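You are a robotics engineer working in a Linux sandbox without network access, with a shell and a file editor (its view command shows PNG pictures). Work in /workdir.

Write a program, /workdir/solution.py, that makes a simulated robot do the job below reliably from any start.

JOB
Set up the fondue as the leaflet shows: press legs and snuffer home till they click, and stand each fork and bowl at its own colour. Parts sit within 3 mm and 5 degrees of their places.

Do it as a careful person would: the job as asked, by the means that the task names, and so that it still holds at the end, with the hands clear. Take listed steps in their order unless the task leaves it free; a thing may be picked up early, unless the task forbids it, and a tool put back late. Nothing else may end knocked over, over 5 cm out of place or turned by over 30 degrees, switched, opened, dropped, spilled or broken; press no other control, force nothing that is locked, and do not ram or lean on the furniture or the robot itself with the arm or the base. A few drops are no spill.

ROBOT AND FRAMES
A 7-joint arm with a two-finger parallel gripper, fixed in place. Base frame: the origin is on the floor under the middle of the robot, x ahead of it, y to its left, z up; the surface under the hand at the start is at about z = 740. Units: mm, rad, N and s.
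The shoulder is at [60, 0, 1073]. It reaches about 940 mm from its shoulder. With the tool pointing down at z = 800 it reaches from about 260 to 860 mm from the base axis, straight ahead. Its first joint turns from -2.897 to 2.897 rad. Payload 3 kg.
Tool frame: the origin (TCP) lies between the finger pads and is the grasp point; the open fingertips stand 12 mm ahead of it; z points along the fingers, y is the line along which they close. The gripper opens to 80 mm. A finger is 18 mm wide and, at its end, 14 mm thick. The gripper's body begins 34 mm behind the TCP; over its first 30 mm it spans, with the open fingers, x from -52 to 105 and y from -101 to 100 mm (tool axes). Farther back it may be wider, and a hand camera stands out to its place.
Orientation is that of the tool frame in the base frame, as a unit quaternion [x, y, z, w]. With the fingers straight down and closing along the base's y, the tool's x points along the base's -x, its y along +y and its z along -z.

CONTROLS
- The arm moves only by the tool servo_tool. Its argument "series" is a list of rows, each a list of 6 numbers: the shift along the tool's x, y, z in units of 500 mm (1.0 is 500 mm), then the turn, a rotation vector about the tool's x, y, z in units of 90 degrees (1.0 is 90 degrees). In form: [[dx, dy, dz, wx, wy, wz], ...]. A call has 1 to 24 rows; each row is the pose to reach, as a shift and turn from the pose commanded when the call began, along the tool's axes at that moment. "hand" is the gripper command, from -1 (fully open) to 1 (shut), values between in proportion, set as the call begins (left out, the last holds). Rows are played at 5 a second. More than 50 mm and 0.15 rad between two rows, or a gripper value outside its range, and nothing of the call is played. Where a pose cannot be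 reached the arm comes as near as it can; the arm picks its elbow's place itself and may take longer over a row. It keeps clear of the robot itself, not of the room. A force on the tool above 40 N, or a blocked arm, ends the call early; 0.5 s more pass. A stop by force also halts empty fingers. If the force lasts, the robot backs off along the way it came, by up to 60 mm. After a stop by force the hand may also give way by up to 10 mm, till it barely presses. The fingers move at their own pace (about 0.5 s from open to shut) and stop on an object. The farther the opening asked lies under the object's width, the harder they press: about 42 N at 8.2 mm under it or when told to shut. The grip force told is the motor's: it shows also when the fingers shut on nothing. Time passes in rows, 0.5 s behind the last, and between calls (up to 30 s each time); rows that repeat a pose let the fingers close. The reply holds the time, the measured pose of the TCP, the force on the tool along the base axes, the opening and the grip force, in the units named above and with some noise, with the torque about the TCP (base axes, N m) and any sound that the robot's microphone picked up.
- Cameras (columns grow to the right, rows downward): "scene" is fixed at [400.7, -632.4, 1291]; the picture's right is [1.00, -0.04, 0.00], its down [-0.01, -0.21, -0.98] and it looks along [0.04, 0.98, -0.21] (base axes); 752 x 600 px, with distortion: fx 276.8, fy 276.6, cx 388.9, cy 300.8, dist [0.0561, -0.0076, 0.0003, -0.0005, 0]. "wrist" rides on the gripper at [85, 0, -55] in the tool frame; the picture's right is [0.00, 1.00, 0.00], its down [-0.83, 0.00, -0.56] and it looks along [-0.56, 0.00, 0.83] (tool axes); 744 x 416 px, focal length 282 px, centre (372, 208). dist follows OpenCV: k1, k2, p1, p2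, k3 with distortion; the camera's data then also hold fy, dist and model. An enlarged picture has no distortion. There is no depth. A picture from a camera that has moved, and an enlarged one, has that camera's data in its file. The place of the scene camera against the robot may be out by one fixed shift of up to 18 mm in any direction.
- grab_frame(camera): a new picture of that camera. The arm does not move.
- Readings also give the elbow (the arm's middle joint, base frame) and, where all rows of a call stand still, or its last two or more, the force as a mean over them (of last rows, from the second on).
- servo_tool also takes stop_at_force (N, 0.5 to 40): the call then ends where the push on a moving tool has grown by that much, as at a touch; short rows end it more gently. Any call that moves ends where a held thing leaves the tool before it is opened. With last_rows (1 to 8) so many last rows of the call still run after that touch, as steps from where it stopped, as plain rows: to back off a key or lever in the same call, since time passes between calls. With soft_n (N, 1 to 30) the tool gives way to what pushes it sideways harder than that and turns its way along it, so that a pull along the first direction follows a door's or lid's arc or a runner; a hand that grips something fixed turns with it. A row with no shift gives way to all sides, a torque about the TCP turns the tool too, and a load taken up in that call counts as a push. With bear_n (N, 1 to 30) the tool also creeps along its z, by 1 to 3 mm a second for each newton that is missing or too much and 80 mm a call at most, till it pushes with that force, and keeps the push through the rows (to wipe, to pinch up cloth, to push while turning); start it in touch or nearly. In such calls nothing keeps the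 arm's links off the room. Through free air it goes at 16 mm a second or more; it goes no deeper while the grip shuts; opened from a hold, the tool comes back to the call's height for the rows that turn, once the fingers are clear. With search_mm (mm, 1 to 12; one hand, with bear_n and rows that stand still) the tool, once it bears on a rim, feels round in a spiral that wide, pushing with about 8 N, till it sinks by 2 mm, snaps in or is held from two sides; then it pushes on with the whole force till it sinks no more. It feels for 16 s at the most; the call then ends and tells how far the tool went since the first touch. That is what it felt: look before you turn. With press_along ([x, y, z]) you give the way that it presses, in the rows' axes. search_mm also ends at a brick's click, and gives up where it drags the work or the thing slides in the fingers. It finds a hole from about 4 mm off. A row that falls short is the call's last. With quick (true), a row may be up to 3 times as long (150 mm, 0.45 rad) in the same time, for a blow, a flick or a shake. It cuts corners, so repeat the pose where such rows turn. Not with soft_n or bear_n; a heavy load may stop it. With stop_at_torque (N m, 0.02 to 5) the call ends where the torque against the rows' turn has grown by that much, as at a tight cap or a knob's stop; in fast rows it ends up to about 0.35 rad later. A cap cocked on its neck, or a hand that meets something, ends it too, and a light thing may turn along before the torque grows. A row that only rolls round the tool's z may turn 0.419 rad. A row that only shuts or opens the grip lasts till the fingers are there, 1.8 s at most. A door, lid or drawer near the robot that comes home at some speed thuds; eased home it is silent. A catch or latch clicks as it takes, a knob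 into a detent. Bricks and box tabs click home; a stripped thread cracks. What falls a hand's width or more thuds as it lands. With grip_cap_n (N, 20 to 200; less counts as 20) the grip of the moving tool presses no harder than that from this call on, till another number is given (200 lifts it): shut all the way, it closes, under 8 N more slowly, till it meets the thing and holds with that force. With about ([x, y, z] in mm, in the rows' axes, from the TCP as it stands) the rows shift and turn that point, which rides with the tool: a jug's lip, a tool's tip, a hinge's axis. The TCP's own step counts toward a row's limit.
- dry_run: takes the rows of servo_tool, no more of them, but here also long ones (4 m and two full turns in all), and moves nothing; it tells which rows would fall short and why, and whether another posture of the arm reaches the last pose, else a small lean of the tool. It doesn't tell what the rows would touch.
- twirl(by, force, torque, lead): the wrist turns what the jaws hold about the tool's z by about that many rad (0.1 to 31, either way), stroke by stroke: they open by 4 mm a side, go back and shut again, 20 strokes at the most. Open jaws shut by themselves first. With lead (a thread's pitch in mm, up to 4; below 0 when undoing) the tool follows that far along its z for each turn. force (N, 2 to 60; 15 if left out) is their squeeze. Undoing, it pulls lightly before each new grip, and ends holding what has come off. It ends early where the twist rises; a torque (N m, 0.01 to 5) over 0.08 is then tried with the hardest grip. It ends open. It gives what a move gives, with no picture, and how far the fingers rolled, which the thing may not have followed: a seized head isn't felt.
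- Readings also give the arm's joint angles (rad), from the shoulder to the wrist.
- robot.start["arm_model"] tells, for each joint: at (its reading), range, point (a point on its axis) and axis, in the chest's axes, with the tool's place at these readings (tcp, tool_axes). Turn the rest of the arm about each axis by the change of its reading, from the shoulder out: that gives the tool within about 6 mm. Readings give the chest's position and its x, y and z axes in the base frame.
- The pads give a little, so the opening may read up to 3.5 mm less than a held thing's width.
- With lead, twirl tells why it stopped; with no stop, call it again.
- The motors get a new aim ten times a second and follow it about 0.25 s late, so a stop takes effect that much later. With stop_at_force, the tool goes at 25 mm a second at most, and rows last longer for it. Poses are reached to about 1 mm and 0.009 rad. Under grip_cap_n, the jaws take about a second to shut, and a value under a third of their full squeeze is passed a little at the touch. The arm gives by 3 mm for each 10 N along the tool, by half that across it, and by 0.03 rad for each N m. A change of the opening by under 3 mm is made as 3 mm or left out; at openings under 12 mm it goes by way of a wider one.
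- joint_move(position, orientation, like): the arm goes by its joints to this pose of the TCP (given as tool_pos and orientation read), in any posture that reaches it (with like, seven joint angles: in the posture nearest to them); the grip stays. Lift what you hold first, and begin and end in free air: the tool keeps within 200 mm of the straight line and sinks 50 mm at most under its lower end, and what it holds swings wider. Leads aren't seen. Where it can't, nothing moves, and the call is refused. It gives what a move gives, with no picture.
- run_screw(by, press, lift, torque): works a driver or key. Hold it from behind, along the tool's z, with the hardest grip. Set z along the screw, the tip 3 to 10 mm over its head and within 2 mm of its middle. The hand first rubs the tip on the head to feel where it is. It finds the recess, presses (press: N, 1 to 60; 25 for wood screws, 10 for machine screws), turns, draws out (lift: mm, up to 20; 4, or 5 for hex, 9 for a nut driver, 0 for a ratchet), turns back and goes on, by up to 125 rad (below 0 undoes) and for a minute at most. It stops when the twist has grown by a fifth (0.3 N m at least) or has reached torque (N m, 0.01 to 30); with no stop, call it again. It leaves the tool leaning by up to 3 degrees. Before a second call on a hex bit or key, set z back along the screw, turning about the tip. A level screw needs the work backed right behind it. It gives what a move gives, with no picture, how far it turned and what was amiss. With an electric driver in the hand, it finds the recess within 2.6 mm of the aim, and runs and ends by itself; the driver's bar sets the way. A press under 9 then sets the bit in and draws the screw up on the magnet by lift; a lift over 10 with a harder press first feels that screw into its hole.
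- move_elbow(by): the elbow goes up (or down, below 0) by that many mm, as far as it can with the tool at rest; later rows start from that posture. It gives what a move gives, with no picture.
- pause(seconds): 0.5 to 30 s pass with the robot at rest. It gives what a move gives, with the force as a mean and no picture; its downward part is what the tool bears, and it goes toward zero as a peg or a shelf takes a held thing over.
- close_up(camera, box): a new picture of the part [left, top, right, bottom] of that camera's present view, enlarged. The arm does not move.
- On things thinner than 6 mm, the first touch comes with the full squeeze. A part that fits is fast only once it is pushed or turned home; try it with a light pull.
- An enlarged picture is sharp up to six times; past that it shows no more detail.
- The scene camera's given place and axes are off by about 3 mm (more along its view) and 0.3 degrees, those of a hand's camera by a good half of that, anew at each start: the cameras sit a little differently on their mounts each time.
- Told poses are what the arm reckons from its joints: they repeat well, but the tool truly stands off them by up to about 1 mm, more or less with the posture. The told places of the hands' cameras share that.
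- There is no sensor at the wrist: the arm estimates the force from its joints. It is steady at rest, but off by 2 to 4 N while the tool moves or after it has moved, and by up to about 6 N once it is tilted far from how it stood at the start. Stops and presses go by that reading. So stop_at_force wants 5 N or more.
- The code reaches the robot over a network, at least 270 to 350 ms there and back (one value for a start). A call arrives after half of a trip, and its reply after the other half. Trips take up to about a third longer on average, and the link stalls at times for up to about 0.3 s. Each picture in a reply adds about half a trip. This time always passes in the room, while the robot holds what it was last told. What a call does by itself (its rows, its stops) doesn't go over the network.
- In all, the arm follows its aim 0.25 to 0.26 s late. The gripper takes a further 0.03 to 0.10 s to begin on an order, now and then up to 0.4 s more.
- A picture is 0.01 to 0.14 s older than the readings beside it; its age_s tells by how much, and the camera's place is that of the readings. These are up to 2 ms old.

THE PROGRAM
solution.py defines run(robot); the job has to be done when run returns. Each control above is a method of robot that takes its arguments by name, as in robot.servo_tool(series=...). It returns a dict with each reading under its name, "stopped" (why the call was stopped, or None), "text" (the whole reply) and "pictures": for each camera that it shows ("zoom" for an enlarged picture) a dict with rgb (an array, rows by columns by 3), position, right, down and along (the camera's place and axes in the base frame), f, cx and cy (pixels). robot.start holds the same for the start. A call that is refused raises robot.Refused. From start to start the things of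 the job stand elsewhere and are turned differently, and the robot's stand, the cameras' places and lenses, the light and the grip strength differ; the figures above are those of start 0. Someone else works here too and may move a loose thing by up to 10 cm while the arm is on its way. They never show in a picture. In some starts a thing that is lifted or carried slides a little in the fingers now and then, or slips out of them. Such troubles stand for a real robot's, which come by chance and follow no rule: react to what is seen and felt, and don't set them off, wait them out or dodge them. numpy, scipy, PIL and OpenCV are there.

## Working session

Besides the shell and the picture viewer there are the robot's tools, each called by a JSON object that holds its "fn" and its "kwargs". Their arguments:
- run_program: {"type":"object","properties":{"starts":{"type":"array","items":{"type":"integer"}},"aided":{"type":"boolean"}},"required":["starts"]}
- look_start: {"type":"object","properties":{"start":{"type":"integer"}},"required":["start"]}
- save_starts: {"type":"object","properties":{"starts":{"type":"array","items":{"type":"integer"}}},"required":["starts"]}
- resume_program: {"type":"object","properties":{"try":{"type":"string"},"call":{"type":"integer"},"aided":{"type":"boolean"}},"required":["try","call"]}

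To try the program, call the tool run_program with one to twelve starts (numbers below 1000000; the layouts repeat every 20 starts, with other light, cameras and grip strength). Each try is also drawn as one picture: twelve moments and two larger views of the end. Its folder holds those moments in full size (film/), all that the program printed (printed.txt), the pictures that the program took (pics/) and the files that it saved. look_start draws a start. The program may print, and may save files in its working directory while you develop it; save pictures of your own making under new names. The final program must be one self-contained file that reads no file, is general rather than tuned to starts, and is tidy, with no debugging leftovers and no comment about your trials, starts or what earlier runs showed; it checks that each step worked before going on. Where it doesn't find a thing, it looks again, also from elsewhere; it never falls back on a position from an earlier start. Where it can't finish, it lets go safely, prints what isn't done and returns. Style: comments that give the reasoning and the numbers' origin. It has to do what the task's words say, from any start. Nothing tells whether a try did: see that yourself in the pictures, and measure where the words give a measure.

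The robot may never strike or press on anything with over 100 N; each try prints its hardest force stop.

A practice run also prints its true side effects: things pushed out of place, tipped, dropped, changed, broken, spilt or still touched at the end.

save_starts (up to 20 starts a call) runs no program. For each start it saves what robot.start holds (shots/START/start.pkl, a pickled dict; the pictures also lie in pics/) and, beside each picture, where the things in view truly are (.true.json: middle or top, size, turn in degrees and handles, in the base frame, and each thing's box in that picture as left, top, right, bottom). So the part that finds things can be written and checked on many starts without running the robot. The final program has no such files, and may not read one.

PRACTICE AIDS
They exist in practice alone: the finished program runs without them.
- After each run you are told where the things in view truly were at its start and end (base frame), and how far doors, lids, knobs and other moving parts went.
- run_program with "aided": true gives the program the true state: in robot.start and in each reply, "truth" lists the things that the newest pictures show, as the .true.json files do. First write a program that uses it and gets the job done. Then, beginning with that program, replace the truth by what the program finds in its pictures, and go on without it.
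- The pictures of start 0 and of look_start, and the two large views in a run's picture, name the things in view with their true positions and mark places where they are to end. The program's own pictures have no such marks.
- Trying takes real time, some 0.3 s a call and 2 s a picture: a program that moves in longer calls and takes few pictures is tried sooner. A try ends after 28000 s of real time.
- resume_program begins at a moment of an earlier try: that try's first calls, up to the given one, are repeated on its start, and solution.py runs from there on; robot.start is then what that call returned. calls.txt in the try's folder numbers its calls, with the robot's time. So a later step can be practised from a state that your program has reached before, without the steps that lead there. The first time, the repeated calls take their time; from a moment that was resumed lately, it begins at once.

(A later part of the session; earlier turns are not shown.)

```bash
cd /workdir; cat src/d_arm.py src/e_scene.py
```

```text
# ---------------------------------------------------------------------------------------------
# The arm
# ---------------------------------------------------------------------------------------------

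class Mishap(Exception):
    """A step did not go as it should."""


class Arm:
    """Moves in base-frame poses. Rows count from the pose last commanded, which is kept in `aim`;
    `tool` is the measured pose."""

    def __init__(self, robot):
        self.robot, self.chain, self.clicks = robot, Chain(robot.start), 0
        self.read(robot.start)
        self.aim = self.tool
        camera = camera_pose(robot.start["pictures"]["wrist"])
        self.mount = self.told_mount = inv(self.chain.tool) @ camera

    def read(self, reply):
        self.tool = pose(reply["tool_pos"], Rotation.from_quat(reply["orientation"]).as_matrix())
        self.joints, self.gap = np.array(reply["joint angles"]), reply["finger_gap"]
        self.clicks += any(line.startswith("heard") and ("snap" in line or "click" in line)
                           for line in reply["text"].splitlines())
        return reply["stopped"]

    def play(self, poses, **options):
        """One row for each pose. Says whether the touch asked for ended the move."""
        for first in range(0, len(poses), 24):
            rows = [inv(self.aim) @ T for T in poses[first:first + 24]]
            stopped = self.read(self.robot.servo_tool(
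                series=[[*(T[:3, 3] / 500), *(turn_vector(T[:3, :3]) / (90 * DEG))] for T in rows],
                **options))
            start, self.aim = self.aim, self.aim @ rows[-1]
            if stopped and "as much as was asked" in stopped:
                line = unit(self.aim[:3, 3] - start[:3, 3])
                self.aim = shifted(start, line * (line @ (self.tool[:3, 3] - start[:3, 3])))
                return True
            if stopped:
                self.aim = self.tool
                raise Mishap(stopped.split(";")[0])
        return False

    def move(self, way, pace=40, **options):
        """Through free air, pace mm a row. At a joint limit the arm falls short without a word,
        so the end is checked; poses are normally reached to 1 mm and 0.009 rad."""
        distance, angle = np.max([apart(self.aim, T) for T in way], 0)
        if distance > 0.1 or angle > 0.001 or options:
            self.play(subdivided([self.aim, *way], pace, min(pace / 250, 0.14)), **options)
        distance, angle = apart(self.tool, self.aim)
        if distance > 6 or angle > 0.06:
            self.aim = self.tool
            raise Mishap(f"the arm fell {distance:.0f} mm short")

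    def rise(self, by, pace=25):
        self.move([shifted(self.aim, UP * by)], pace)

    def lower(self, by, pace, force=7, **options):
        """Straight down until a touch; says whether there was one. The force reading wanders by
        up to 4 N in motion, hence 7 N. Short rows keep the overshoot small."""
        return self.play(subdivided([self.aim, shifted(self.aim, -UP * by)], pace, 1),
                         stop_at_force=force, **options)

    def correct(self, goal, within, point=(0, 0, 0)):
        """Brings the measured tool to the goal, and above all this point (tool frame) of it.
        The joints stick for steps under 0.5 mm, so less can't be asked for."""
        if apart(self.tool, goal)[1] > 0.012 or apart(self.tool, goal)[0] > 3:
            self.move([goal @ inv(self.tool) @ self.aim], 12)
        for _ in range(3):
            off = carried(goal, point) - carried(self.tool, point)
            if norm(off[:2]) < within and abs(off[2]) < 2:
                break
            self.play([shifted(self.aim, off * min(0.85, 10 / norm(off)))])

    def jump(self, T, posture):
        stopped = self.read(self.robot.joint_move(
            position=list(T[:3, 3]), orientation=list(Rotation.from_matrix(T[:3, :3]).as_quat()),
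            like=list(posture)))
        self.aim = self.tool
        if stopped:
            raise Mishap(stopped.split(";")[0])

    def fingers(self, opening):
        self.play([self.aim], hand=hand_for(opening))

    def view(self, points=None):
        """A wrist picture, enlarged (up to the sharp six times) on the points if given."""
        whole = self.robot.start["pictures"]["wrist"]
        size, zoom = np.array(whole["rgb"].shape[1::-1]), 1
        if points is not None:
            v = carried(inv(self.tool @ self.mount), points)
            at = np.clip((whole["cx"], whole["cy"]) + whole["f"] * v[:, :2]
                         / np.maximum(v[:, 2:], 1), 0, size)
            zoom = min(6, *(size / (np.ptp(at, axis=0) + 24)))
        if zoom < 1.25:
            picture = self.robot.grab_frame(camera="wrist")["pictures"]["wrist"]
        else:
            half = size / zoom / 2
            middle = np.clip((at.min(0) + at.max(0)) / 2, half, size - half)
            corners = [int(round(c)) for c in (*(middle - half), *(middle + half))]
            picture = self.robot.close_up(camera="wrist", box=corners)["pictures"]["zoom"]
        return View(picture, self.told_mount, self.mount, self.gap)


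def hand_for(opening):
    return float(np.clip(1 - opening / 40, -1, 1))


# ---------------------------------------------------------------------------------------------
# The parts, how each is held, and what is known of them
# ---------------------------------------------------------------------------------------------

# tool: its pose in the part's frame; width: of what is pinched; opening: for coming down over it.
Grip = namedtuple("Grip", "cost tool width opening")
ROUND = 48  # how many turns about its axis are tried for a part that may stand any way round


def flank_grips(height, width, opening, tilts, outs=(0,), cost=0.0):
    """Grips across a round part's axis, the first tilt being the best. `out` draws the hand back
    from the axis: for room beside the stove, or for the fingertips over a part that lies flat."""
    return [Grip(cost + abs(tilt - tilts[0]) / 20 + out / 8,
                 tool_pose((-np.sign(tilt) * out, 0, height), 0, tilt * DEG), width, opening)
            for tilt in tilts for out in outs if tilt or not out]


def wall_grips(radius, height, width, opening, bearings, flare=0):
    """Grips from above along the wall of a part that is too wide for the fingers."""
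    return [Grip(abs(a - bearings[0]) / 40,
                 spin(a * DEG) @ pose((radius, 0, height), turn((0, flare * DEG, 0)))
                 @ tool_pose((0, 0, 0), side * DEG), width, opening)
            for a in bearings for side in (90, -90)]


class Part(Thing):
    """base, offset: its seat, as the thing that carries it and the place on that (board's axes).
    entry: how far above the seat it first meets that thing. folds: in how many ways it fits.
    rest: its height as it is laid out; girth: its axis's height if it can lie on its side."""

    def __init__(self, name, shape, base, offset, entry, grips, folds=ROUND, clicks=False,
                 rest=TRAY, girth=None):
        super().__init__(name, shape)
        self.base, self.offset, self.entry, self.grips = base, np.array(offset), entry, grips
        self.folds, self.clicks, self.rest, self.girth = folds, clicks, rest, girth
        self.packed = self.loose = shape  # how it looks as it is laid out, and after a fall
        self.untouched = True  # it rests as it was laid out, so its height and tilt are known
        self.last_pose, self.view, self.disproved, self.done = None, None, [], False


def make_parts(board, tubes, coasters):
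    """The parts in the leaflet's order. Forks and bowls are taken from the far end of their rows,
    so that none has to be carried over one that stands already."""
    burner = Part("burner", BURNER, board, UP * DECK, 6,
                  flank_grips(23, 56, 74, (0, 15, -15, 30, -30, 45, -45)), girth=28)
    snuffer = Part("snuffer", SNUFFER, burner, UP * 26, 9,
                   flank_grips(25.5, 16, 36, (0,)) + flank_grips(27.5, 16, 36, (12, -12), cost=1)
                   + flank_grips(13, 56, 72, (0, 15, -15, 30, -30, 45, -45), cost=2), clicks=True)
    leg_grips = (flank_grips(64, 13, 28, (0, 12, -12, 24, -24, 36, -36))
                 + flank_grips(58, 13, 28, (-45, 45, -60), (8.5,), cost=2))
    legs = [Part(f"leg {i + 1}", LEG, board, socket + UP * 21, 8, leg_grips, clicks=True, girth=6.5)
            for i, socket in enumerate(SOCKETS)]
    for leg in legs:
        leg.packed = LEG_IN_CUP
    ring = Part("ring", RING, board, UP * 97, 8, wall_grips(62, 10, 22, 34, (0, 20, -20)),
                folds=4, rest=RAILS)
    pot = Part("pot", POT, ring, UP * 3, 6,
               wall_grips(63.9, 68, 3.4, 24, (90, 65, 115, 40, 140), flare=3), folds=2)
    # With the camera on the handle's side, it looks down along the upright fork at the tube.
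    fork_grips = flank_grips(174, 12, 17.5, (-70, -62), (2, 8.5))
    forks = [Part(f"{colour} fork", fork_shape(colour), board, place + UP * DECK, 55, fork_grips,
                  rest=24, girth=6) for colour, place in tubes]
    for fork in forks:
        fork.packed = fork.loose = fork_shape(fork.shape.colour, lies=True)
    bowl_grips = flank_grips(29, 56, 68, (30, 24, 36, -50), (4,))
    bowls = [Part(f"{colour} bowl", bowl_shape(colour), board, place + UP * DECK, 6, bowl_grips)
             for colour, place in coasters]
    return [burner, snuffer, *legs, ring, pot, *forks, *bowls]


# How far a pose may be off (see fit): on a known level face, or resting in any way.
ROUGH = (5, 5, 4, 1e-4, 1e-4, 0.04)
LEVEL = (3, 3, 0.5, 0.003, 0.003, 0.05)
ASKEW = (3, 3, 4, 0.1, 0.1, 0.1)
MATCH, SURE = 0.45, 0.66  # the least score of a true match, and one that no false match reaches


class Scene:
    """What is known about the table."""

    def __init__(self, shoulder):
        self.shoulder = shoulder
        self.board, self.parts, self.fittings = Thing("board", BOARD), [], []

    def things(self, but=None):
        return [thing for thing in (self.board, *self.parts, *self.fittings)
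                if thing.pose is not None and thing is not but]

    def relief(self, but=None):
        """A part that is being looked for still counts where it was last."""
        lost = [Thing(part.name, part.shape, part.last_pose) for part in self.parts
                if part.pose is None and part.last_pose is not None]
        return Relief(self.board.pose, self.things(but) + lost, self.shoulder)

    def seat(self, part, like=None):
        """Where the part belongs; of the ways it fits there, the one nearest to `like`."""
        axes = self.board.pose[:3, :3]
        if like is not None:
            angle = turn_vector(axes.T @ upright(like)[:3, :3])[2]
            off = 0 if part.folds == ROUND else wrapped(angle, 2 * np.pi / part.folds)
            axes = axes @ turn(UP * (angle - off))
        return pose(part.base.pose[:3, 3] + self.board.pose[:3, :3] @ part.offset, axes)

    def shift(self, thing, T):
        """Gives a thing a new pose; what has been set on it goes along."""
        for part in self.parts:
            if part.done and part.base is thing:
                self.shift(part, T @ inv(thing.pose) @ part.pose)
        thing.pose = T

    def refined(self, views, thing, T, spread, shape=None, axes=np.eye(3)):
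        """The thing's pose near T, and its score in the last view."""
        shape = shape or thing.shape
        others = [other for other in self.things(thing)
                  if not (shape is LEG_IN_CUP and other.shape is CUP)
                  and any(view.overlapping([other], carried(T, shape.hull)) for view in views)]
        T = match(views, shape, T, spread, others, pose(carried(T, shape.probe), axes))
        return T, score(views[-1], shape, T, others)

    def ruled_out(self, part, T):
        """Whether the part can't be at T: something else is there, or a look has disproved it."""
        axis = carried(T, np.outer(np.linspace(0.1, 0.9, 9), UP * part.shape.height))
        return (axis[:, 2].min() < self.board.pose[2, 3] - 3
                or any(other.shape.holds(carried(inv(other.pose), axis), 2).mean() > 0.3
                       for other in self.things(part) if other.shape is not CUP)
                or any(norm(axis[4] - place) < 12 for place in part.disproved))

    def postures(self, part, anyhow):
        """The ways in which the part may rest, as poses with its probe over the origin."""
        table, yaw = self.board.pose[2, 3], bearing(self.board.pose[:3, 0])
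        floors = [TRAY / 2, DECK] if anyhow else []
        turns = np.arange(0, 360, 7.5) * DEG
        spins = [0] if part.folds == ROUND else turns[:ROUND // part.folds:2]
        if part.entry > 20:  # a fork cannot stand on its tines
            found = [lying(yaw + a, table + part.rest)
                     for a in (turns if anyhow else np.arange(-102, -77, 4) * DEG)]
        else:
            found = [spin(yaw + a, UP * (table + z)) for a in spins for z in {part.rest, *floors}]
        if part.girth:
            found += [lying(a, table + z + part.girth) for a in turns for z in floors]
        return [shifted(T, -carried(T, part.shape.probe) * (1, 1, 0)) for T in found]

    def candidates(self, view, part, centre, reach, anyhow):
        """Likely poses of the part within reach of centre, with their scores, the best first."""
        shape, view = part.loose if anyhow else part.packed, view.without(self.things(part))
        found = [self.refined([view], part, T, ASKEW if anyhow else LEVEL, shape)
                 for T in sweep(view, shape, self.postures(part, anyhow), centre, reach,
                                3.3 if anyhow else 2.5, 6)]
        return sorted((f for f in found if not self.ruled_out(part, f[0])), key=lambda f: -f[1])


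def places_by_colour(views, board, places, spots, colours):
    """Pairs each colour with the place on the board whose spots show the most of it."""
    votes = np.zeros((len(places), len(colours)))
    for view in views:
        for i, place in enumerate(places):
            at = view.index(view.pixels(carried(board, place + spots)))
            votes[i] += [np.mean(view.painted(colour)[at] > 0) for colour in colours]
    return [(colours[k], places[i]) for i, k in zip(*linear_sum_assignment(-votes))]


def calibrated(views, board, told_mount):
    """The board's pose and the camera's true mount that best explain all views. In each view the
    board is first fitted freely; its edges' pixels there are what is to be explained."""
    seen = []
    for view in views:
        T = match([view], BOARD, board, (4, 4, 4, 0.01, 0.01, 0.02), (), board)
        T = fit([view], BOARD, T, (6, 6, 6, 0.03, 0.03, 0.03), (), T, (1.5, 0.8))
        points = BOARD.outline(T, view, most=100)[0]
        points = points[view.shows(carried(T, points))]
        if score(view, BOARD, T) > 0.7 * MATCH:
            seen.append((view, points, view.pixels(carried(T, points))))

    def unpacked(x):
        # The mount is good to about 1.5 mm and 0.003 rad; the board lies level.
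        return (shifted(board, 10 * x[:3]) @ spin(0.05 * x[3]),
                told_mount @ pose(1.5 * x[4:7], turn(0.003 * x[7:])))

    def misses(x):
        T, mount = unpacked(x)
        out = [x]
        for view, points, pixels in seen:
            view.remount(mount)
            # All of a view's points share the error of the arm's pose, about half a pixel.
            out.append((view.pixels(carried(T, points)) - pixels).ravel()
                       / (0.5 * np.sqrt(len(points) / 4)))
        return np.concatenate(out)

    return unpacked(least_squares(misses, np.zeros(10)).x)
```

```bash
cd /workdir; cat src/f_job.py
```

```text
# ---------------------------------------------------------------------------------------------
# The job
# ---------------------------------------------------------------------------------------------

HOVER = 70  # from this far above a grip, the part is in the middle of the wrist camera's picture
HIGH = TABLE + 380  # joint moves sink 50 mm at most, and the leaflet's top is 280 over the table
JUMP = 1.0  # the cost of changing the arm's posture

# grip: the tool in the part's frame is `tool`; way: the carry; jump: the change of posture first.
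Plan = namedtuple("Plan", "cost grip tool way jump")


class Job:
    def __init__(self, robot):
        self.arm = Arm(robot)
        self.chain, self.scene = self.arm.chain, Scene(self.arm.chain.shoulder)
        self.board = self.scene.board
        self.held = None  # the pose of the part in the fingers, in the tool frame
        self.origin, self.opening = None, 80  # where the tool took it, and how wide it was open

    # -- Getting about -------------------------------------------------------------------------

    def staging(self, T):
        """A pose high over T, at a distance from the shoulder where the arm has postures to
        choose from."""
        out = (carried(T, (0, 0, -207)) - self.chain.shoulder) * (1, 1, 0)
        return at_height(shifted(T, unit(out) * np.clip(norm(out), 400, 560) - out), HIGH)

    def arrival(self, relief, start, onward=()):
        """The cost of coming to start in a posture that lasts through the onward poses, and the
        joint move (pose, posture) that is needed for it, if any."""
        def way_from(T):
            return [T, *(stretch[0] for stretch in relief.travel(T, start)), *onward]

        cost = strain(self.chain.follow(self.arm.joints[None], way_from(self.arm.aim), relief)[1])[0]
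        if cost > JUMP:
            # Postures that suit the way's end are followed backwards to its beginning.
            way = way_from(self.staging(start))
            q, slack = self.chain.postures(way[-1][None], 64, relief, varied=True)
            q, least = self.chain.follow(q, way[::-1], relief)
            q = q[np.minimum(slack, least) > 0.06]
            if len(q):
                costs = (JUMP + strain(self.chain.follow(q, way, relief)[1])
                         + 0.03 * abs(q - self.arm.joints).sum(1))
                if costs.min() < cost:
                    return costs.min(), (way[0], q[costs.argmin()])
        return cost, None

    def go(self, relief, goal, jump):
        if jump:
            here = self.arm.aim
            for top in (self.staging(here), *(at_height(here, HIGH - d) for d in (0, 50, 100, 150))):
                way = [stretch[0] for stretch in relief.travel(here, top)]
                if self.chain.follow(self.arm.joints[None], [here, *way], relief)[1][0] > 0.01:
                    for T in way:
                        self.arm.move([T])
                    break
            self.arm.jump(*jump)
        for stretch in relief.travel(self.arm.aim, goal):
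            self.arm.move(stretch)

    def pose_costs(self, relief, poses, gap, floor=TRAY):
        """For each tool pose, what it costs in room for the hand and in strain on the arm."""
        costs = relief.tightness(poses, gap, floor)
        # The fingers close about level, and point down or sideways.
        costs[(abs(poses[:, 2, 1]) > 0.3) | (poses[:, 2, 2] > -0.15)] = np.inf
        free = np.isfinite(costs)
        if free.any():
            slack = self.chain.postures(poses[free], 8, relief)[1].reshape(-1, 8).max(1)
            costs[free] += 0.5 * strain(slack)
        return costs

    def look_at(self, target, distance, facing=None, tilt=-20):
        """Points the wrist camera at the target, if possible towards this bearing and with this
        tilt of the tool in degrees (at -34 the camera looks straight down)."""
        relief, poses, costs = self.scene.relief(), [], []
        for a in np.arange(0, 360, 15) * DEG:
            for change in (0, -12, 12, 24):
                T = tool_pose(target, a, (tilt + change) * DEG)
                # A little before the picture's middle, as the fingers hide its far side.
                poses.append(shifted(T, target - carried(T @ self.arm.mount,
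                                                         (0, -0.12 * distance, distance))))
                costs.append(abs(change) / 20 + (0.4 * apart(T, self.arm.aim)[1] if facing is None
                                                 else 2 * abs(wrapped(a - facing))))
        poses = np.array(poses)
        costs, best = costs + self.pose_costs(relief, poses, 80), (np.inf,)
        for i in np.argsort(costs)[:10]:
            if costs[i] < best[0]:
                cost, jump = self.arrival(relief, poses[i])
                best = min(best, (costs[i] + cost, i, jump), key=lambda b: b[0])
        if len(best) == 1:
            raise Mishap("no place to look from")
        self.go(relief, poses[best[1]], best[2])

    # -- Finding things ------------------------------------------------------------------------

    def find_board(self):
        """Looks for the board's round edge and then for the turn at which its fittings match:
        first from where the arm stands, then from high up in a fan of directions."""
        arm = self.arm
        for degrees in (None, 25, 0, 50, -25, 75, -50):
            if degrees is not None:
                a = degrees * DEG
                T = tool_pose(self.chain.shoulder * (1, 1, 0) + 450 * heading(a) + UP * HIGH,
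                              a, -12 * DEG)
                arm.jump(T, (a, -0.2, 0, 2.1, 0, 0.9, 0))
            view, found = arm.view(), []
            ahead = view.eye + view.camera[:3, 2] * (TABLE - view.eye[2]) / view.camera[2, 2]
            for T in sweep(view, BOARD_EDGE, [pose(UP * TABLE)], ahead, 400, 4, 3):
                T = max((T @ spin(a * DEG) for a in range(0, 360, 3)),
                        key=lambda T: scores(view, BOARD, T, stacked(grid(8, 2.7)), 2.7).max())
                found.append(self.scene.refined([view], self.board, T, ROUGH))
            if found and max(f[1] for f in found) > 1.2 * MATCH:
                self.board.pose = max(found, key=lambda f: f[1])[0]
                return
        raise Mishap("the board is nowhere to be seen")

    def study_board(self):
        """Views from four sides give the camera's mount, the board's pose and its colours."""
        ahead, views = bearing(self.board.pose[:3, 1]), []
        for side, tilt in ((0, -32), (75, -8), (0, 8), (-75, -8)):
            self.look_at(self.board.middle, 250, ahead + side * DEG, tilt)
            views.append(self.arm.view())
        self.board.pose = self.scene.refined(views, self.board, self.board.pose, ROUGH)[0]
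        self.board.pose, self.arm.mount = calibrated(views, self.board.pose, self.arm.told_mount)
        tubes = places_by_colour(views, self.board.pose, TUBES, np.vstack(
            [circle(0, 0, 75, 7.2, 8)[0], np.outer((50, 56, 62), UP)]), FORK_COLOURS)
        coasters = places_by_colour(views, self.board.pose, COASTERS,
                                    circle(0, 0, 25, 31.2, 24)[0], BOWL_COLOURS)
        self.scene.parts = make_parts(self.board, tubes, coasters)

    def pick_out(self, view, parts, centre, reach, anyhow, least):
        """Notes those of the parts that match better than least in the view. Gives the places of
        the doubtful matches, the best first."""
        doubts = []
        for part in parts:
            if part.pose is None:
                found = self.scene.candidates(view, part, centre, reach, anyhow)
                if found and found[0][1] > least:
                    part.pose, part.untouched, part.view = found[0][0], not anyhow, view
                    if part.untouched and part.packed is LEG_IN_CUP:
                        self.scene.fittings.append(Thing("cup", CUP, part.pose))
                else:
                    doubts += [(value, carried(T, part.shape.hull)) for T, value in found]
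        return [hull for value, hull in sorted(doubts, key=lambda d: -d[0]) if value > 0.5 * MATCH]

    def hunt(self, parts, centre, reach, anyhow=False, sides=3):
        """Looks over a round patch, from one side after another, until the parts are found. The
        surroundings of doubtful matches are enlarged and searched again."""
        centre, facing = np.r_[centre[:2], self.board.pose[2, 3] + CLUTTER], None
        for _ in range(sides):
            if all(part.pose is not None for part in parts):
                break
            self.look_at(centre, 1.5 * reach, facing)
            facing, enlarged = bearing(-self.arm.tool[:3, 0]) + 120 * DEG, []
            for hull in self.pick_out(self.arm.view(), parts, centre, reach, anyhow, SURE):
                middle = hull.mean(0)
                if (len(enlarged) < 3 and any(part.pose is None for part in parts)
                        and all(norm(middle - other) > 45 for other in enlarged)):
                    enlarged.append(middle)
                    view = self.arm.view(np.vstack([hull, circle(*middle, 70, 8)[0]]))
                    self.pick_out(view, parts, middle, 90, anyhow, 1.1 * MATCH)

    def survey(self):
        """The parts lie on two trays, one on either side of the board."""
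        stove, table_ware = self.scene.parts[:8], self.scene.parts[8:]
        for parts, side in ((table_ware[::-1], -1), (stove[::-1], 1)):
            self.hunt(parts, carried(self.board.pose, (310 * side, -20, 0)), 220)
        # The legs are all alike: the nearest is taken first, which frees the others.
        legs = [part for part in stove if part.shape is LEG and part.pose is not None]
        for leg, T in zip(legs, sorted((leg.pose for leg in legs), key=lambda T: norm(T[:2, 3]))):
            leg.pose = T

    def find(self, part):
        """Looks for a part that was moved or dropped: near its last place, then everywhere."""
        patches = [(carried(self.board.pose, (x, y, 0)), 190) for x, y in (
            (0, 0), (250, -60), (-250, -60), (400, 80), (-400, 80))]
        if part.last_pose is not None:
            last = carried(part.last_pose, part.shape.probe)
            patches = [(last, 150), *sorted(patches, key=lambda patch: norm(patch[0] - last))]
        part.disproved = []
        for centre, reach in patches:
            for _ in range(3):
                self.hunt([part], centre, reach, True, 2)
                if part.pose is None:
                    break
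                if self.confirm(part):
                    return
                part.disproved.append(part.middle)
                part.pose = None
        raise Mishap("it is nowhere to be seen")

    def confirm(self, part):
        """A second view, across the first, gives the part's height and tilt, or disproves it."""
        first = part.view
        self.look_at(part.middle, 190, bearing(first.camera[:3, 2]) + 90 * DEG, -8)
        second = self.arm.view(np.vstack([part.hull - 20 * UP, part.hull + 20 * UP]))
        ray = unit(part.middle - first.eye)
        across = unit(np.cross(ray, first.camera[:3, 0]))
        part.pose, value = self.scene.refined(
            [first, second], part, part.pose, (1.5, 1.5, 10, 0.1, 0.1, 0.05), part.loose,
            np.c_[across, np.cross(ray, across), ray])
        return value > MATCH

    # -- One part's cycle ----------------------------------------------------------------------

    def plan(self, part):
        """The cheapest grip, turn at the start and turn at the seat, with the carry between."""
        relief, best = self.scene.relief(part), Plan(np.inf, *[None] * 4)
        spins = np.array([spin(2 * np.pi * i / part.folds) for i in range(part.folds)])
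        floor = min(TRAY, part.hull[:, 2].min() - self.board.pose[2, 3])
        for grip in sorted(part.grips, key=lambda grip: grip.cost):
            if grip.cost > best.cost - 0.3:
                break
            picks, places = (T @ spins @ grip.tool for T in (part.pose, self.scene.seat(part)))
            costs = self.pose_costs(relief, picks, grip.opening, floor)[:, None]
            if np.isinf(costs).all():
                continue
            costs = costs + self.pose_costs(relief, places, grip.width + 8)
            cosines = (np.einsum("iab,jab->ij", picks[:, :3, :3], places[:, :3, :3]) - 1) / 2
            costs += grip.cost + 0.3 * np.arccos(np.clip(cosines, -1, 1))
            costs += 0.1 * np.array([[apart(T, self.arm.aim)[1]] for T in picks])
            cloud = np.vstack([HAND, finger_points(grip.width),
                               carried(inv(grip.tool), part.shape.hull)])
            for _ in range(6):
                i, j = np.unravel_index(costs.argmin(), costs.shape)
                if not costs[i, j] < best.cost - 0.3:
                    break
                for effort, way in relief.carries(picks[i], places[j], cloud)[:4]:
                    if costs[i, j] + effort < best.cost - 0.3:
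                        cost, jump = self.arrival(relief, shifted(picks[i], UP * HOVER), [
                            picks[i], *way, places[j]])
                        if cost + costs[i, j] + effort < best.cost:
                            best = Plan(cost + costs[i, j] + effort, grip, spins[i] @ grip.tool,
                                        way, jump)
                near = [np.cos(2 * np.pi * (np.arange(part.folds) - k) / part.folds) > 0.85
                        for k in (i, j)]
                costs[np.ix_(*near)] = np.inf
        if best.grip is None:
            raise Mishap("no grip takes it to its seat")
        return best

    def take(self, part, plan):
        """Looks from above and again from between the fingers, since it may have been moved."""
        arm, scene, spread = self.arm, self.scene, LEVEL if part.untouched else ASKEW
        self.go(scene.relief(), shifted(part.pose @ plan.tool, UP * HOVER), plan.jump)
        shape, views = part.packed if part.untouched else part.loose, [arm.view()]
        T, value = scene.refined(views, part, part.pose, spread, shape)
        if value < MATCH:
            raise Mishap("it is not where it was")
        part.pose = T
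        arm.correct(shifted(part.pose @ plan.tool, UP * HOVER), 1.2)
        self.opening = plan.grip.opening
        for by, pace in ((HOVER - 25, 15), (25, 3)):
            goal = arm.aim[2, 3] - by
            if arm.lower(by, pace, hand=hand_for(plan.grip.opening)):
                if arm.aim[2, 3] - goal > 7 or by > 25:
                    raise Mishap("the fingers met something")
                arm.rise(1)
        views.append(arm.view())
        T, value = scene.refined(views, part, part.pose, np.array(spread) / 2, shape)
        if value < 0.7 * MATCH:
            raise Mishap("it is not between the fingers")
        part.pose = T
        arm.correct(at_height(part.pose @ plan.tool, arm.tool[2, 3]), 0.9)
        arm.fingers(0)
        if not -4 < arm.gap - plan.grip.width < 2 or arm.gap < 0.8:
            raise Mishap(f"the fingers closed to {arm.gap:.0f} mm")
        # The fingers centre the part between them.
        self.held = inv(arm.tool) @ part.pose
        self.held[1, 3] -= (self.held @ plan.tool)[1, 3]
        self.origin, part.untouched = arm.aim, False

    def bring(self, part, plan):
        """Up, across and down are separate calls, because the arm cuts corners within one."""
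        arm = self.arm
        arm.move([at_height(arm.aim, plan.way[0][2, 3])], 15)
        arm.move(plan.way[1:], 30)
        above = (arm.tool @ self.held)[2, 3] - self.scene.seat(part)[2, 3] - part.entry - 12
        if above > 4 and arm.lower(above, 10):
            arm.rise(8)

    def see_held(self, view, part):
        """Measures how the part sits in the fingers. Their pads fix it across the gap; along them
        it may have slid and pitched."""
        others, frame = self.scene.things(part), view.tool
        found = [match([view], part.shape, frame @ self.held, spread, others, frame)
                 for spread in ((1, 0.4, 1, 0.01, 0.015, 0.01), (3, 0.5, 5, 0.03, 0.08, 0.04))]
        values = [score(view, part.shape, T, others) + bonus for T, bonus in zip(found, (0.06, 0))]
        if max(values) > 0.6 * MATCH:
            self.held = inv(frame) @ found[np.argmax(values)]
        part.pose = frame @ self.held

    def align(self, part, height):
        """Brings the part over its seat. Part and seat are measured in the same picture, so most
        of the arm's and the camera's errors cancel."""
        arm, scene = self.arm, self.scene
        for _ in range(4):
            part.pose = arm.tool @ self.held
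            around = carried(scene.seat(part), circle(0, 0, part.entry, 25, 8)[0])
            view = arm.view(np.vstack([part.hull, around]))
            self.see_held(view, part)
            T, value = scene.refined([view], part.base, part.base.pose,
                                     (1.5, 1.5, 0.4, 1e-4, 1e-4, 0.003))
            if value > 0.6 * MATCH:
                scene.shift(part.base, T)
            goal = shifted(scene.seat(part, part.pose), UP * height)
            distance, angle = apart(part.pose, at_height(goal, part.pose[2, 3]))
            arm.correct(goal @ inv(self.held), 0.55, self.held[:3, 3])
            if distance < 3 and angle < 2 * DEG:
                return

    def put(self, part):
        """Feels the part down into its seat and presses it home if it is one that clicks."""
        arm = self.arm

        def above():
            return (arm.tool @ self.held)[2, 3] - self.scene.seat(part)[2, 3]

        for _ in range(3):
            self.align(part, part.entry + 10)
            clicks = arm.clicks
            # The arm gives 2 mm before it feels 7 N, so the aim lies under the seat.
            arm.lower(above() + 6, 2)
            if part.clicks and above() < part.entry - 1.5:
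                for force in (20, 33):
                    if arm.clicks == clicks:
                        arm.lower(above() + 18, 2, force)
            if arm.clicks > clicks if part.clicks else above() < 2:
                return
            arm.rise(part.entry + 10 - above(), 10)
        raise Mishap("it does not go into its seat")

    def let_go(self, part, opening):
        arm = self.arm
        part.pose, self.held = arm.tool @ self.held, None
        arm.fingers(opening)
        arm.rise(HOVER, 15)
        if np.isfinite(self.scene.relief().tightness(arm.tool[None], 80)[0]):
            arm.fingers(80)

    def is_home(self, part):
        """Within the task's 3 mm and 5 degrees, less what a measurement may be off."""
        distance, angle = apart(part.pose, self.scene.seat(part, part.pose))
        return distance < 2.7 and angle < 4.5 * DEG

    def sits(self, part):
        seat = self.scene.seat(part, part.pose)
        part.view = self.arm.view()
        T, value = self.scene.refined([part.view], part, seat, (2, 2, 0.7, 0.02, 0.02, 0.03))
        if value > 0.7 * MATCH:
            part.pose = T
        return value > 0.7 * MATCH and self.is_home(part)

    def recover(self, part):
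        """Leaves the hand empty and clear. A part that is still held goes back where it was."""
        arm = self.arm
        if self.held is not None and arm.gap > 0.8:
            cloud = np.vstack([HAND, carried(self.held, part.shape.hull)])
            way = self.scene.relief(part).carries(arm.aim, self.origin, cloud)[0][1]
            with suppress(Mishap):
                arm.move(way[:1], 15)
                arm.move(way[1:], 30)
            with suppress(Mishap):
                arm.lower(arm.aim[2, 3] - self.origin[2, 3] + 15, 4)
        if self.held is not None:
            part.pose, self.held = arm.tool @ self.held, None
        if part.pose is not None:
            part.last_pose, part.pose = part.pose, None
        with suppress(Mishap):
            arm.fingers(max(self.opening, arm.gap))
            arm.rise(max(self.board.pose[2, 3] + 160 - arm.aim[2, 3], 20), 15)
            arm.fingers(80)

    def install(self, part):
        for _ in range(3):
            try:
                if part.pose is None:
                    self.find(part)
                    if not part.clicks and self.is_home(part):
                        return True
                plan = self.plan(part)
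                self.take(part, plan)
                self.bring(part, plan)
                self.put(part)
                self.let_go(part, plan.grip.width + 8)
                if self.sits(part) or part.clicks:
                    return True
                raise Mishap("it does not sit right")
            except (Mishap, self.arm.robot.Refused) as mishap:
                print(f"{part.name}: {mishap}")
                self.recover(part)
        return False

    def finish(self):
        for part in self.scene.parts:
            if not part.done:
                part.done = self.install(part)
                if not part.done:
                    break


def run(robot):
    job = Job(robot)
    job.find_board()
    job.study_board()
    job.survey()
    job.finish()
```

```bash
cd /workdir; cat dev/hook.py dev/resume.py dev/p2.py dev/ed.py dev/rp.py dev/build.sh
```

```text
# ======================= DEV HOOK (never part of the final program) =======================
import pickle as _pk, time as _tm, functools as _ft, traceback as _tb
_T0=_tm.time(); _S={'n':0,'job':None,'views':0,'truth':{}, 'log':[]}
def _b(T):
    j=_S['job']
    if T is None: return 'None'
    B=j.board.pose if j.board.pose is not None else np.eye(4); L=inv(B)@T
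    return '(%.1f %.1f %.1f lean %.1f yaw %.0f)'%(*L[:3,3],lean(L)/DEG,bearing(L[:3,0])/DEG)
def _p(*a): print('[%d %.0fs]'%(_S['n'],_tm.time()-_T0),*a,flush=True)
class _Rec:
    def __init__(s,r): s.r=r; s.start=r.start; s.Refused=r.Refused; _S['log'].append(('start',{},s.slim(r.start)))
    def slim(s,d):
        d=dict(d)
        if 'pictures' in d: d['pictures']={k:dict(v,rgb=cv2.imencode('.png',np.asarray(v['rgb']))[1]) for k,v in d['pictures'].items() if k!='scene'}
        return d
    def __getattr__(s,k):
        def f(**kw):
            _S['n']+=1
            try: d=getattr(s.r,k)(**kw)
            except s.Refused as e:
                _S['log'].append((k,kw,{})); _p('   REFUSED',k,e,{a:np.round(b,2).tolist() for a,b in kw.items() if a in('position','like')},'from',_S['job'].arm.joints); raise
            _S['log'].append((k,kw,s.slim(d)))
            heard=[l for l in d['text'].split('\n') if l.startswith('heard')]
            if d.get('stopped') or heard: _p('   ',k,'STOP',(d.get('stopped') or '')[:75],heard,'z',d['tool_pos'][2],'gap',d['finger_gap'])
            return d
        return f
def _wrap(cls,name,after=None,before=None):
    g=getattr(cls,name) if cls else globals()[name]
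    @_ft.wraps(g)
    def f(*a,**k):
        if before: before(*a,**k)
        t=_tm.time()
        try: r=g(*a,**k)
        except Mishap as m:
            if not getattr(m,'told',0): _p('MISHAP in',name,m); m.told=1
            raise
        if after: after(r,_tm.time()-t,*a,**k)
        return r
    if cls: setattr(cls,name,f)
    else: globals()[name]=f
def _draw(view,shape,T,others=(),col=(255,0,255)):
    if not hasattr(view,'dbg'): return
    P,_=shape.outline(T,view,others,400); P=carried(T,P)
    if len(P):
        for u in view.pixels(P)[view.shows(P)]: cv2.circle(view.dbg,(int(u[0]*16),int(u[1]*16)),12,col,-1,cv2.LINE_AA,4)
    cv2.imwrite('ov%03d.jpg'%view.n,view.dbg[::-1,::-1])
def _view(r,t,arm,*a,**k):
    r.n=_S['n']; r.dbg=np.clip(r.image[:,:,::-1],0,255).astype(np.uint8).copy(); cv2.imwrite('ov%03d.jpg'%r.n,r.dbg[::-1,::-1])
def _refined(r,t,sc,views,thing,T,spread,shape=None,*a,**k):
    if _S.get('quiet'): return
    _p('   see',thing.name,'v%d'%getattr(views[-1],'n',-1),_b(r[0]),'score %.2f'%r[1],'moved',(r[0][:3,3]-T[:3,3]).round(1)); _draw(views[-1],shape or thing.shape,r[0],sc.things(thing))
def _cand(r,t,sc,view,part,*a):
    _S['quiet']=0; _p('   cand',part.name,'v%d %.1fs'%(view.n,t),' | '.join('%s %.2f'%(_b(T),v) for T,v in r[:3]))
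    if r: _draw(view,part.shape,r[0][0])
def _held(r,t,job,view,part,*a):
    D=job.held@inv(_S['h0']); _p('   held',part.name,'v%d'%view.n,'shift',D[:3,3].round(1),'turn',(turn_vector(D[:3,:3])/DEG).round(1),'score %.2f'%score(view,part.shape,view.tool@job.held,job.scene.things(part)),_b(part.pose)); _draw(view,part.shape,view.tool@job.held,col=(0,255,0))
def _plan(r,t,job,part,*a,**k):
    _p('PLAN',part.name,_b(part.pose),'%.1fs cost %.2f grip %.2f'%(t,r.cost,r.grip.cost),'pick',_b(part.pose@r.tool),'end',_b(r.way[-1]),'n',len(r.way),'jump',r.jump is not None)
_wrap(Arm,'view',_view); _wrap(Scene,'refined',_refined); _wrap(Scene,'candidates',_cand,lambda *a:_S.update(quiet=1))
_wrap(Job,'see_held',_held,lambda job,*a:_S.update(h0=job.held.copy())); _wrap(Job,'plan',_plan)
_wrap(Job,'__init__',before=lambda j,r:_S.update(job=j))
_wrap(Job,'study_board',lambda r,t,j:_p('BOARD',j.board.pose[:3,3].round(1),'%.2f'%(bearing(j.board.pose[:3,0])/DEG),'mount',(inv(j.arm.told_mount)@j.arm.mount)[:3,3].round(2),turn_vector((inv(j.arm.told_mount)@j.arm.mount)[:3,:3]).round(4),[p.name for p in j.scene.parts[8:]]))
_wrap(Job,'survey',lambda r,t,j:_p('SURVEY missing',[p.name for p in j.scene.parts if p.pose is None]))
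_wrap(Job,'take',lambda r,t,j,p,*a:_p('  took gap',j.arm.gap,'held',(j.held@a[0].tool)[:3,3].round(1)))
_wrap(Job,'align',lambda r,t,j,p,*a:_p('  aligned off',((j.arm.tool@j.held)[:3,3]-j.scene.seat(p)[:3,3]).round(1),'lean %.1f'%(lean(j.arm.tool@j.held)/DEG)))
_wrap(Job,'put',lambda r,t,j,p,*a:_p('  put off',((j.arm.tool@j.held)[:3,3]-j.scene.seat(p)[:3,3]).round(1)))
_wrap(Job,'sits',lambda r,t,j,p,*a:_p('  SITS',p.name,r,'off',(p.middle-carried(j.scene.seat(p),p.shape.middle)).round(1) if p.pose is not None else None))
_wrap(Arm,'jump',lambda r,t,a,T,q:_p('   jump err',abs(a.joints-q).max().round(2)))
for _n in ('bring','let_go','look_at','go','find','hunt'): _wrap(Job,_n)
_run=run
def _resume(robot):
    import base64
    st=_pk.loads(base64.b64decode(RESUME['start'])); st['pictures']={k:dict(v,rgb=np.zeros((416,744,3),np.uint8)) for k,v in st['pictures'].items()}
    now=robot.start; rec=_Rec(robot); rec.start=st; _S['log'][0]=('start',{},rec.slim(st))
    j=Job(rec); j.arm.read(dict(now,stopped=None)); j.arm.aim=j.arm.tool; j.arm.clicks=0
    j.board.pose=np.array(RESUME['B']); j.arm.mount=np.array(RESUME['mount'])
    _p('BOARD',j.board.pose[:3,3].round(1),'%.2f'%(bearing(j.board.pose[:3,0])/DEG),'mount',(inv(j.arm.told_mount)@j.arm.mount)[:3,3].round(2),turn_vector((inv(j.arm.told_mount)@j.arm.mount)[:3,:3]).round(4))
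    j.scene.parts=make_parts(j.board,list(zip(FORK_COLOURS,TUBES)),list(zip(BOWL_COLOURS,COASTERS)))
    for p in j.scene.parts[:RESUME['done']]: p.pose=j.scene.seat(p); p.done=True; p.untouched=False
    j.survey()
    if 'SCRIPT' in globals(): SCRIPT(j)
    else: j.finish()
def run(robot):
    try:
        if globals().get('RESUME'): _resume(robot)
        elif globals().get('ONLY_SURVEY'):
            j=Job(_Rec(robot)); j.find_board(); j.study_board(); j.survey()
        else: _run(_Rec(robot))
    except Exception: print(_tb.format_exc())
    finally:
        _pk.dump(_S['log'],open('log.pkl','wb')); _p('END cpu %.0f'%_tm.process_time())
"""resume.py RUN DONE [script.py]: builds a dev solution that goes on from a resumed moment of RUN with DONE parts in place"""
from rp import *
import base64,os
r=Run(int(sys.argv[1])); os.system('/workdir/dev/build.sh dev')
st=dict(r.log[0][2]); st['pictures']={k:dict(v,rgb=None) for k,v in st['pictures'].items()}
with open('/workdir/solution.py','a') as f:
    f.write('\nRESUME=%r\n'%dict(start=base64.b64encode(pickle.dumps(st)),B=r.B.tolist(),mount=r.mount.tolist(),done=int(sys.argv[2])))
    if len(sys.argv)>3: f.write(open(sys.argv[3]).read())
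from vis import *
from kin import layout
import time,sys
def setup(s):
    st,b,yaw,th=layout(s)
    class R: start=st
    j=Job(R()); B=j.board.pose=spin(yaw,b+[0,0,740]); iB=inv(B)
    j.scene.parts=P=make_parts(j.board,list(zip(FORK_COLOURS,TUBES)),list(zip(BOWL_COLOURS,COASTERS)))
    g=lambda n:[carried(iB,t['centre']) for t in th if t['name'].endswith(n)]
    at=lambda p,z:B@pose((p[0],p[1],z))
    P[0].pose=at(g('burner')[0],4);P[1].pose=at(g('snuffer')[0],4);P[6].pose=at(g('ring')[0],12);P[7].pose=at(g('pot')[0],4)
    l=g('burner')[0]
    for p,T in zip(P[2:6],sorted([at(l+(x,y,0),4) for x in(-22,22) for y in(175,235)],key=lambda T:norm(T[:2,3]))): p.pose=T; j.scene.fittings.append(Thing('cup',CUP,T))
    for p,c in zip(P[8:14],sorted({tuple(x.round()) for x in g('fork')},reverse=True)): p.pose=B@shifted(lying(-90*DEG,24),(c[0],c[1]+105,0))
    for p,c in zip(P[14:],sorted({tuple(x.round()) for x in g('bowl')},key=lambda c:-c[1])): p.pose=at(c,4)
    a=j.arm; a.least=9; a.jumps=0
    def move(way,pace=0,**k):
        q,sl=j.chain.follow(a.joints[None],[a.aim,*way],j.scene.relief() if 0 else a.rel); a.joints=q[0]; a.aim=a.tool=way[-1]; a.least=min(a.least,sl[0])
    def jump(T,q): a.joints=q; a.aim=a.tool=T; a.jumps+=1
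    a.move=move; a.jump=jump
    return j
def tl(T): return '%4.0f/%3.0f'%(bearing(-T[:3,0] if abs(T[2,0])<.8 else T[:3,2]*-T[2,0])/DEG,np.degrees(np.arcsin(-T[2,0])))
if __name__=='__main__':
  for s in map(int,sys.argv[1:]):
    j=setup(s); a=j.arm; iB=inv(j.board.pose); print('== layout',s,j.board.pose[:2,3])
    a.rel=j.scene.relief()
    for tgt in ((0,0,30),(-310,-20,30),(310,-20,30)): j.look_at(carried(j.board.pose,tgt),330)
    for p in j.scene.parts:
        t=time.time()
        try: pl=j.plan(p)
        except Mishap as m: print(p.name,m); p.pose=j.scene.seat(p); continue
        t=time.time()-t; a.rel=j.scene.relief(p); a.least=9; a.jumps=0
        pick=p.pose@pl.tool; j.go(j.scene.relief(),shifted(pick,UP*HOVER),pl.jump)
        end=pl.way[-1]; p.pose=at_height(end@inv(pl.tool),j.scene.seat(p)[2,3]); place=p.pose@pl.tool
        a.move([pick,*pl.way,place,shifted(place,UP*HOVER)])
        print('%-12s %.1fs cost %.1f grip %.1f pick %s place %s z %.0f n %d slack %.2f jumps %d tight %s %s'%(p.name,t,pl.cost,pl.grip.cost,tl(iB@pick),tl(iB@place),end[2,3],len(pl.way),a.least,a.jumps,a.rel.tightness(pick[None],pl.grip.opening),a.rel.tightness(place[None],pl.grip.width+8)))
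def sub(f,a,b,n=1):
    f='/workdir/'+f; s=open(f).read(); assert a in s,(f,a); open(f,'w').write(s.replace(a,b) if n==0 else s.replace(a,b,n))
def between(f,a,b,new):
    f='/workdir/'+f; s=open(f).read(); i=s.index(a); j=s.index(b,i+1) if b else len(s); open(f,'w').write(s[:i]+new+s[j:])
A,B,C,D,E,F=['src/%s.py'%n for n in ('a_shapes','b_vision','c_planning','d_arm','e_scene','f_job')]; H='dev/hook.py'
"""offline access to a run's log"""
from vis import *
import pickle,time
np.set_printoptions(precision=2,suppress=True,linewidth=200)
class Run:
    def __init__(s,name):
        s.dir=glob.glob('/workdir/runs/%03d_*'%name)[0] if isinstance(name,int) else name
        s.log=pickle.load(open(s.dir+'/log.pkl','rb'))
        class R: start=s.full(0)
        s.job=Job(R()); s.told=s.job.arm.told_mount
        import re
        m=re.search(r'BOARD \[(.*?)\] (\S+) mount \[(.*?)\] \[(.*?)\]',open(s.dir+'/printed.txt').read())
        f=lambda x:np.array(x.split(),float)
        s.B=spin(float(m[2])*DEG,f(m[1])); s.iB=inv(s.B); s.mount=s.told@pose(f(m[3]),turn(f(m[4])))
        s.job.board.pose=s.B; s.job.arm.mount=s.mount; s.scene=s.job.scene
        s.scene.parts=s.P=make_parts(s.job.board,list(zip(FORK_COLOURS,TUBES)),list(zip(BOWL_COLOURS,COASTERS)))
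    def full(s,n):
        d=dict(s.log[n][2]); d['pictures']={k:dict(v,rgb=cv2.imdecode(v['rgb'],1)) for k,v in d.get('pictures',{}).items()}; return d
    def view(s,n):
        d=s.full(n); gap=[x[2]['finger_gap'] for x in s.log[:n+1] if 'finger_gap' in x[2]][-1]
        return View(d['pictures'].get('zoom') or d['pictures']['wrist'],s.told,s.mount,gap)
    def b(s,T):
        L=s.iB@T; return '(%.1f %.1f %.1f lean %.1f yaw %.1f)'%(*L[:3,3],lean(L)/DEG,bearing(L[:3,0])/DEG)
#!/bin/bash
# build.sh [dev]: concatenates src/*.py; with "dev" the recorder is appended
cd /workdir; cat src/*.py > dev/sol.py; cp dev/sol.py solution.py
if [ "$1" = dev ]; then cat dev/hook.py >> solution.py; fi
python3 -m py_compile solution.py && wc -l solution.py
```

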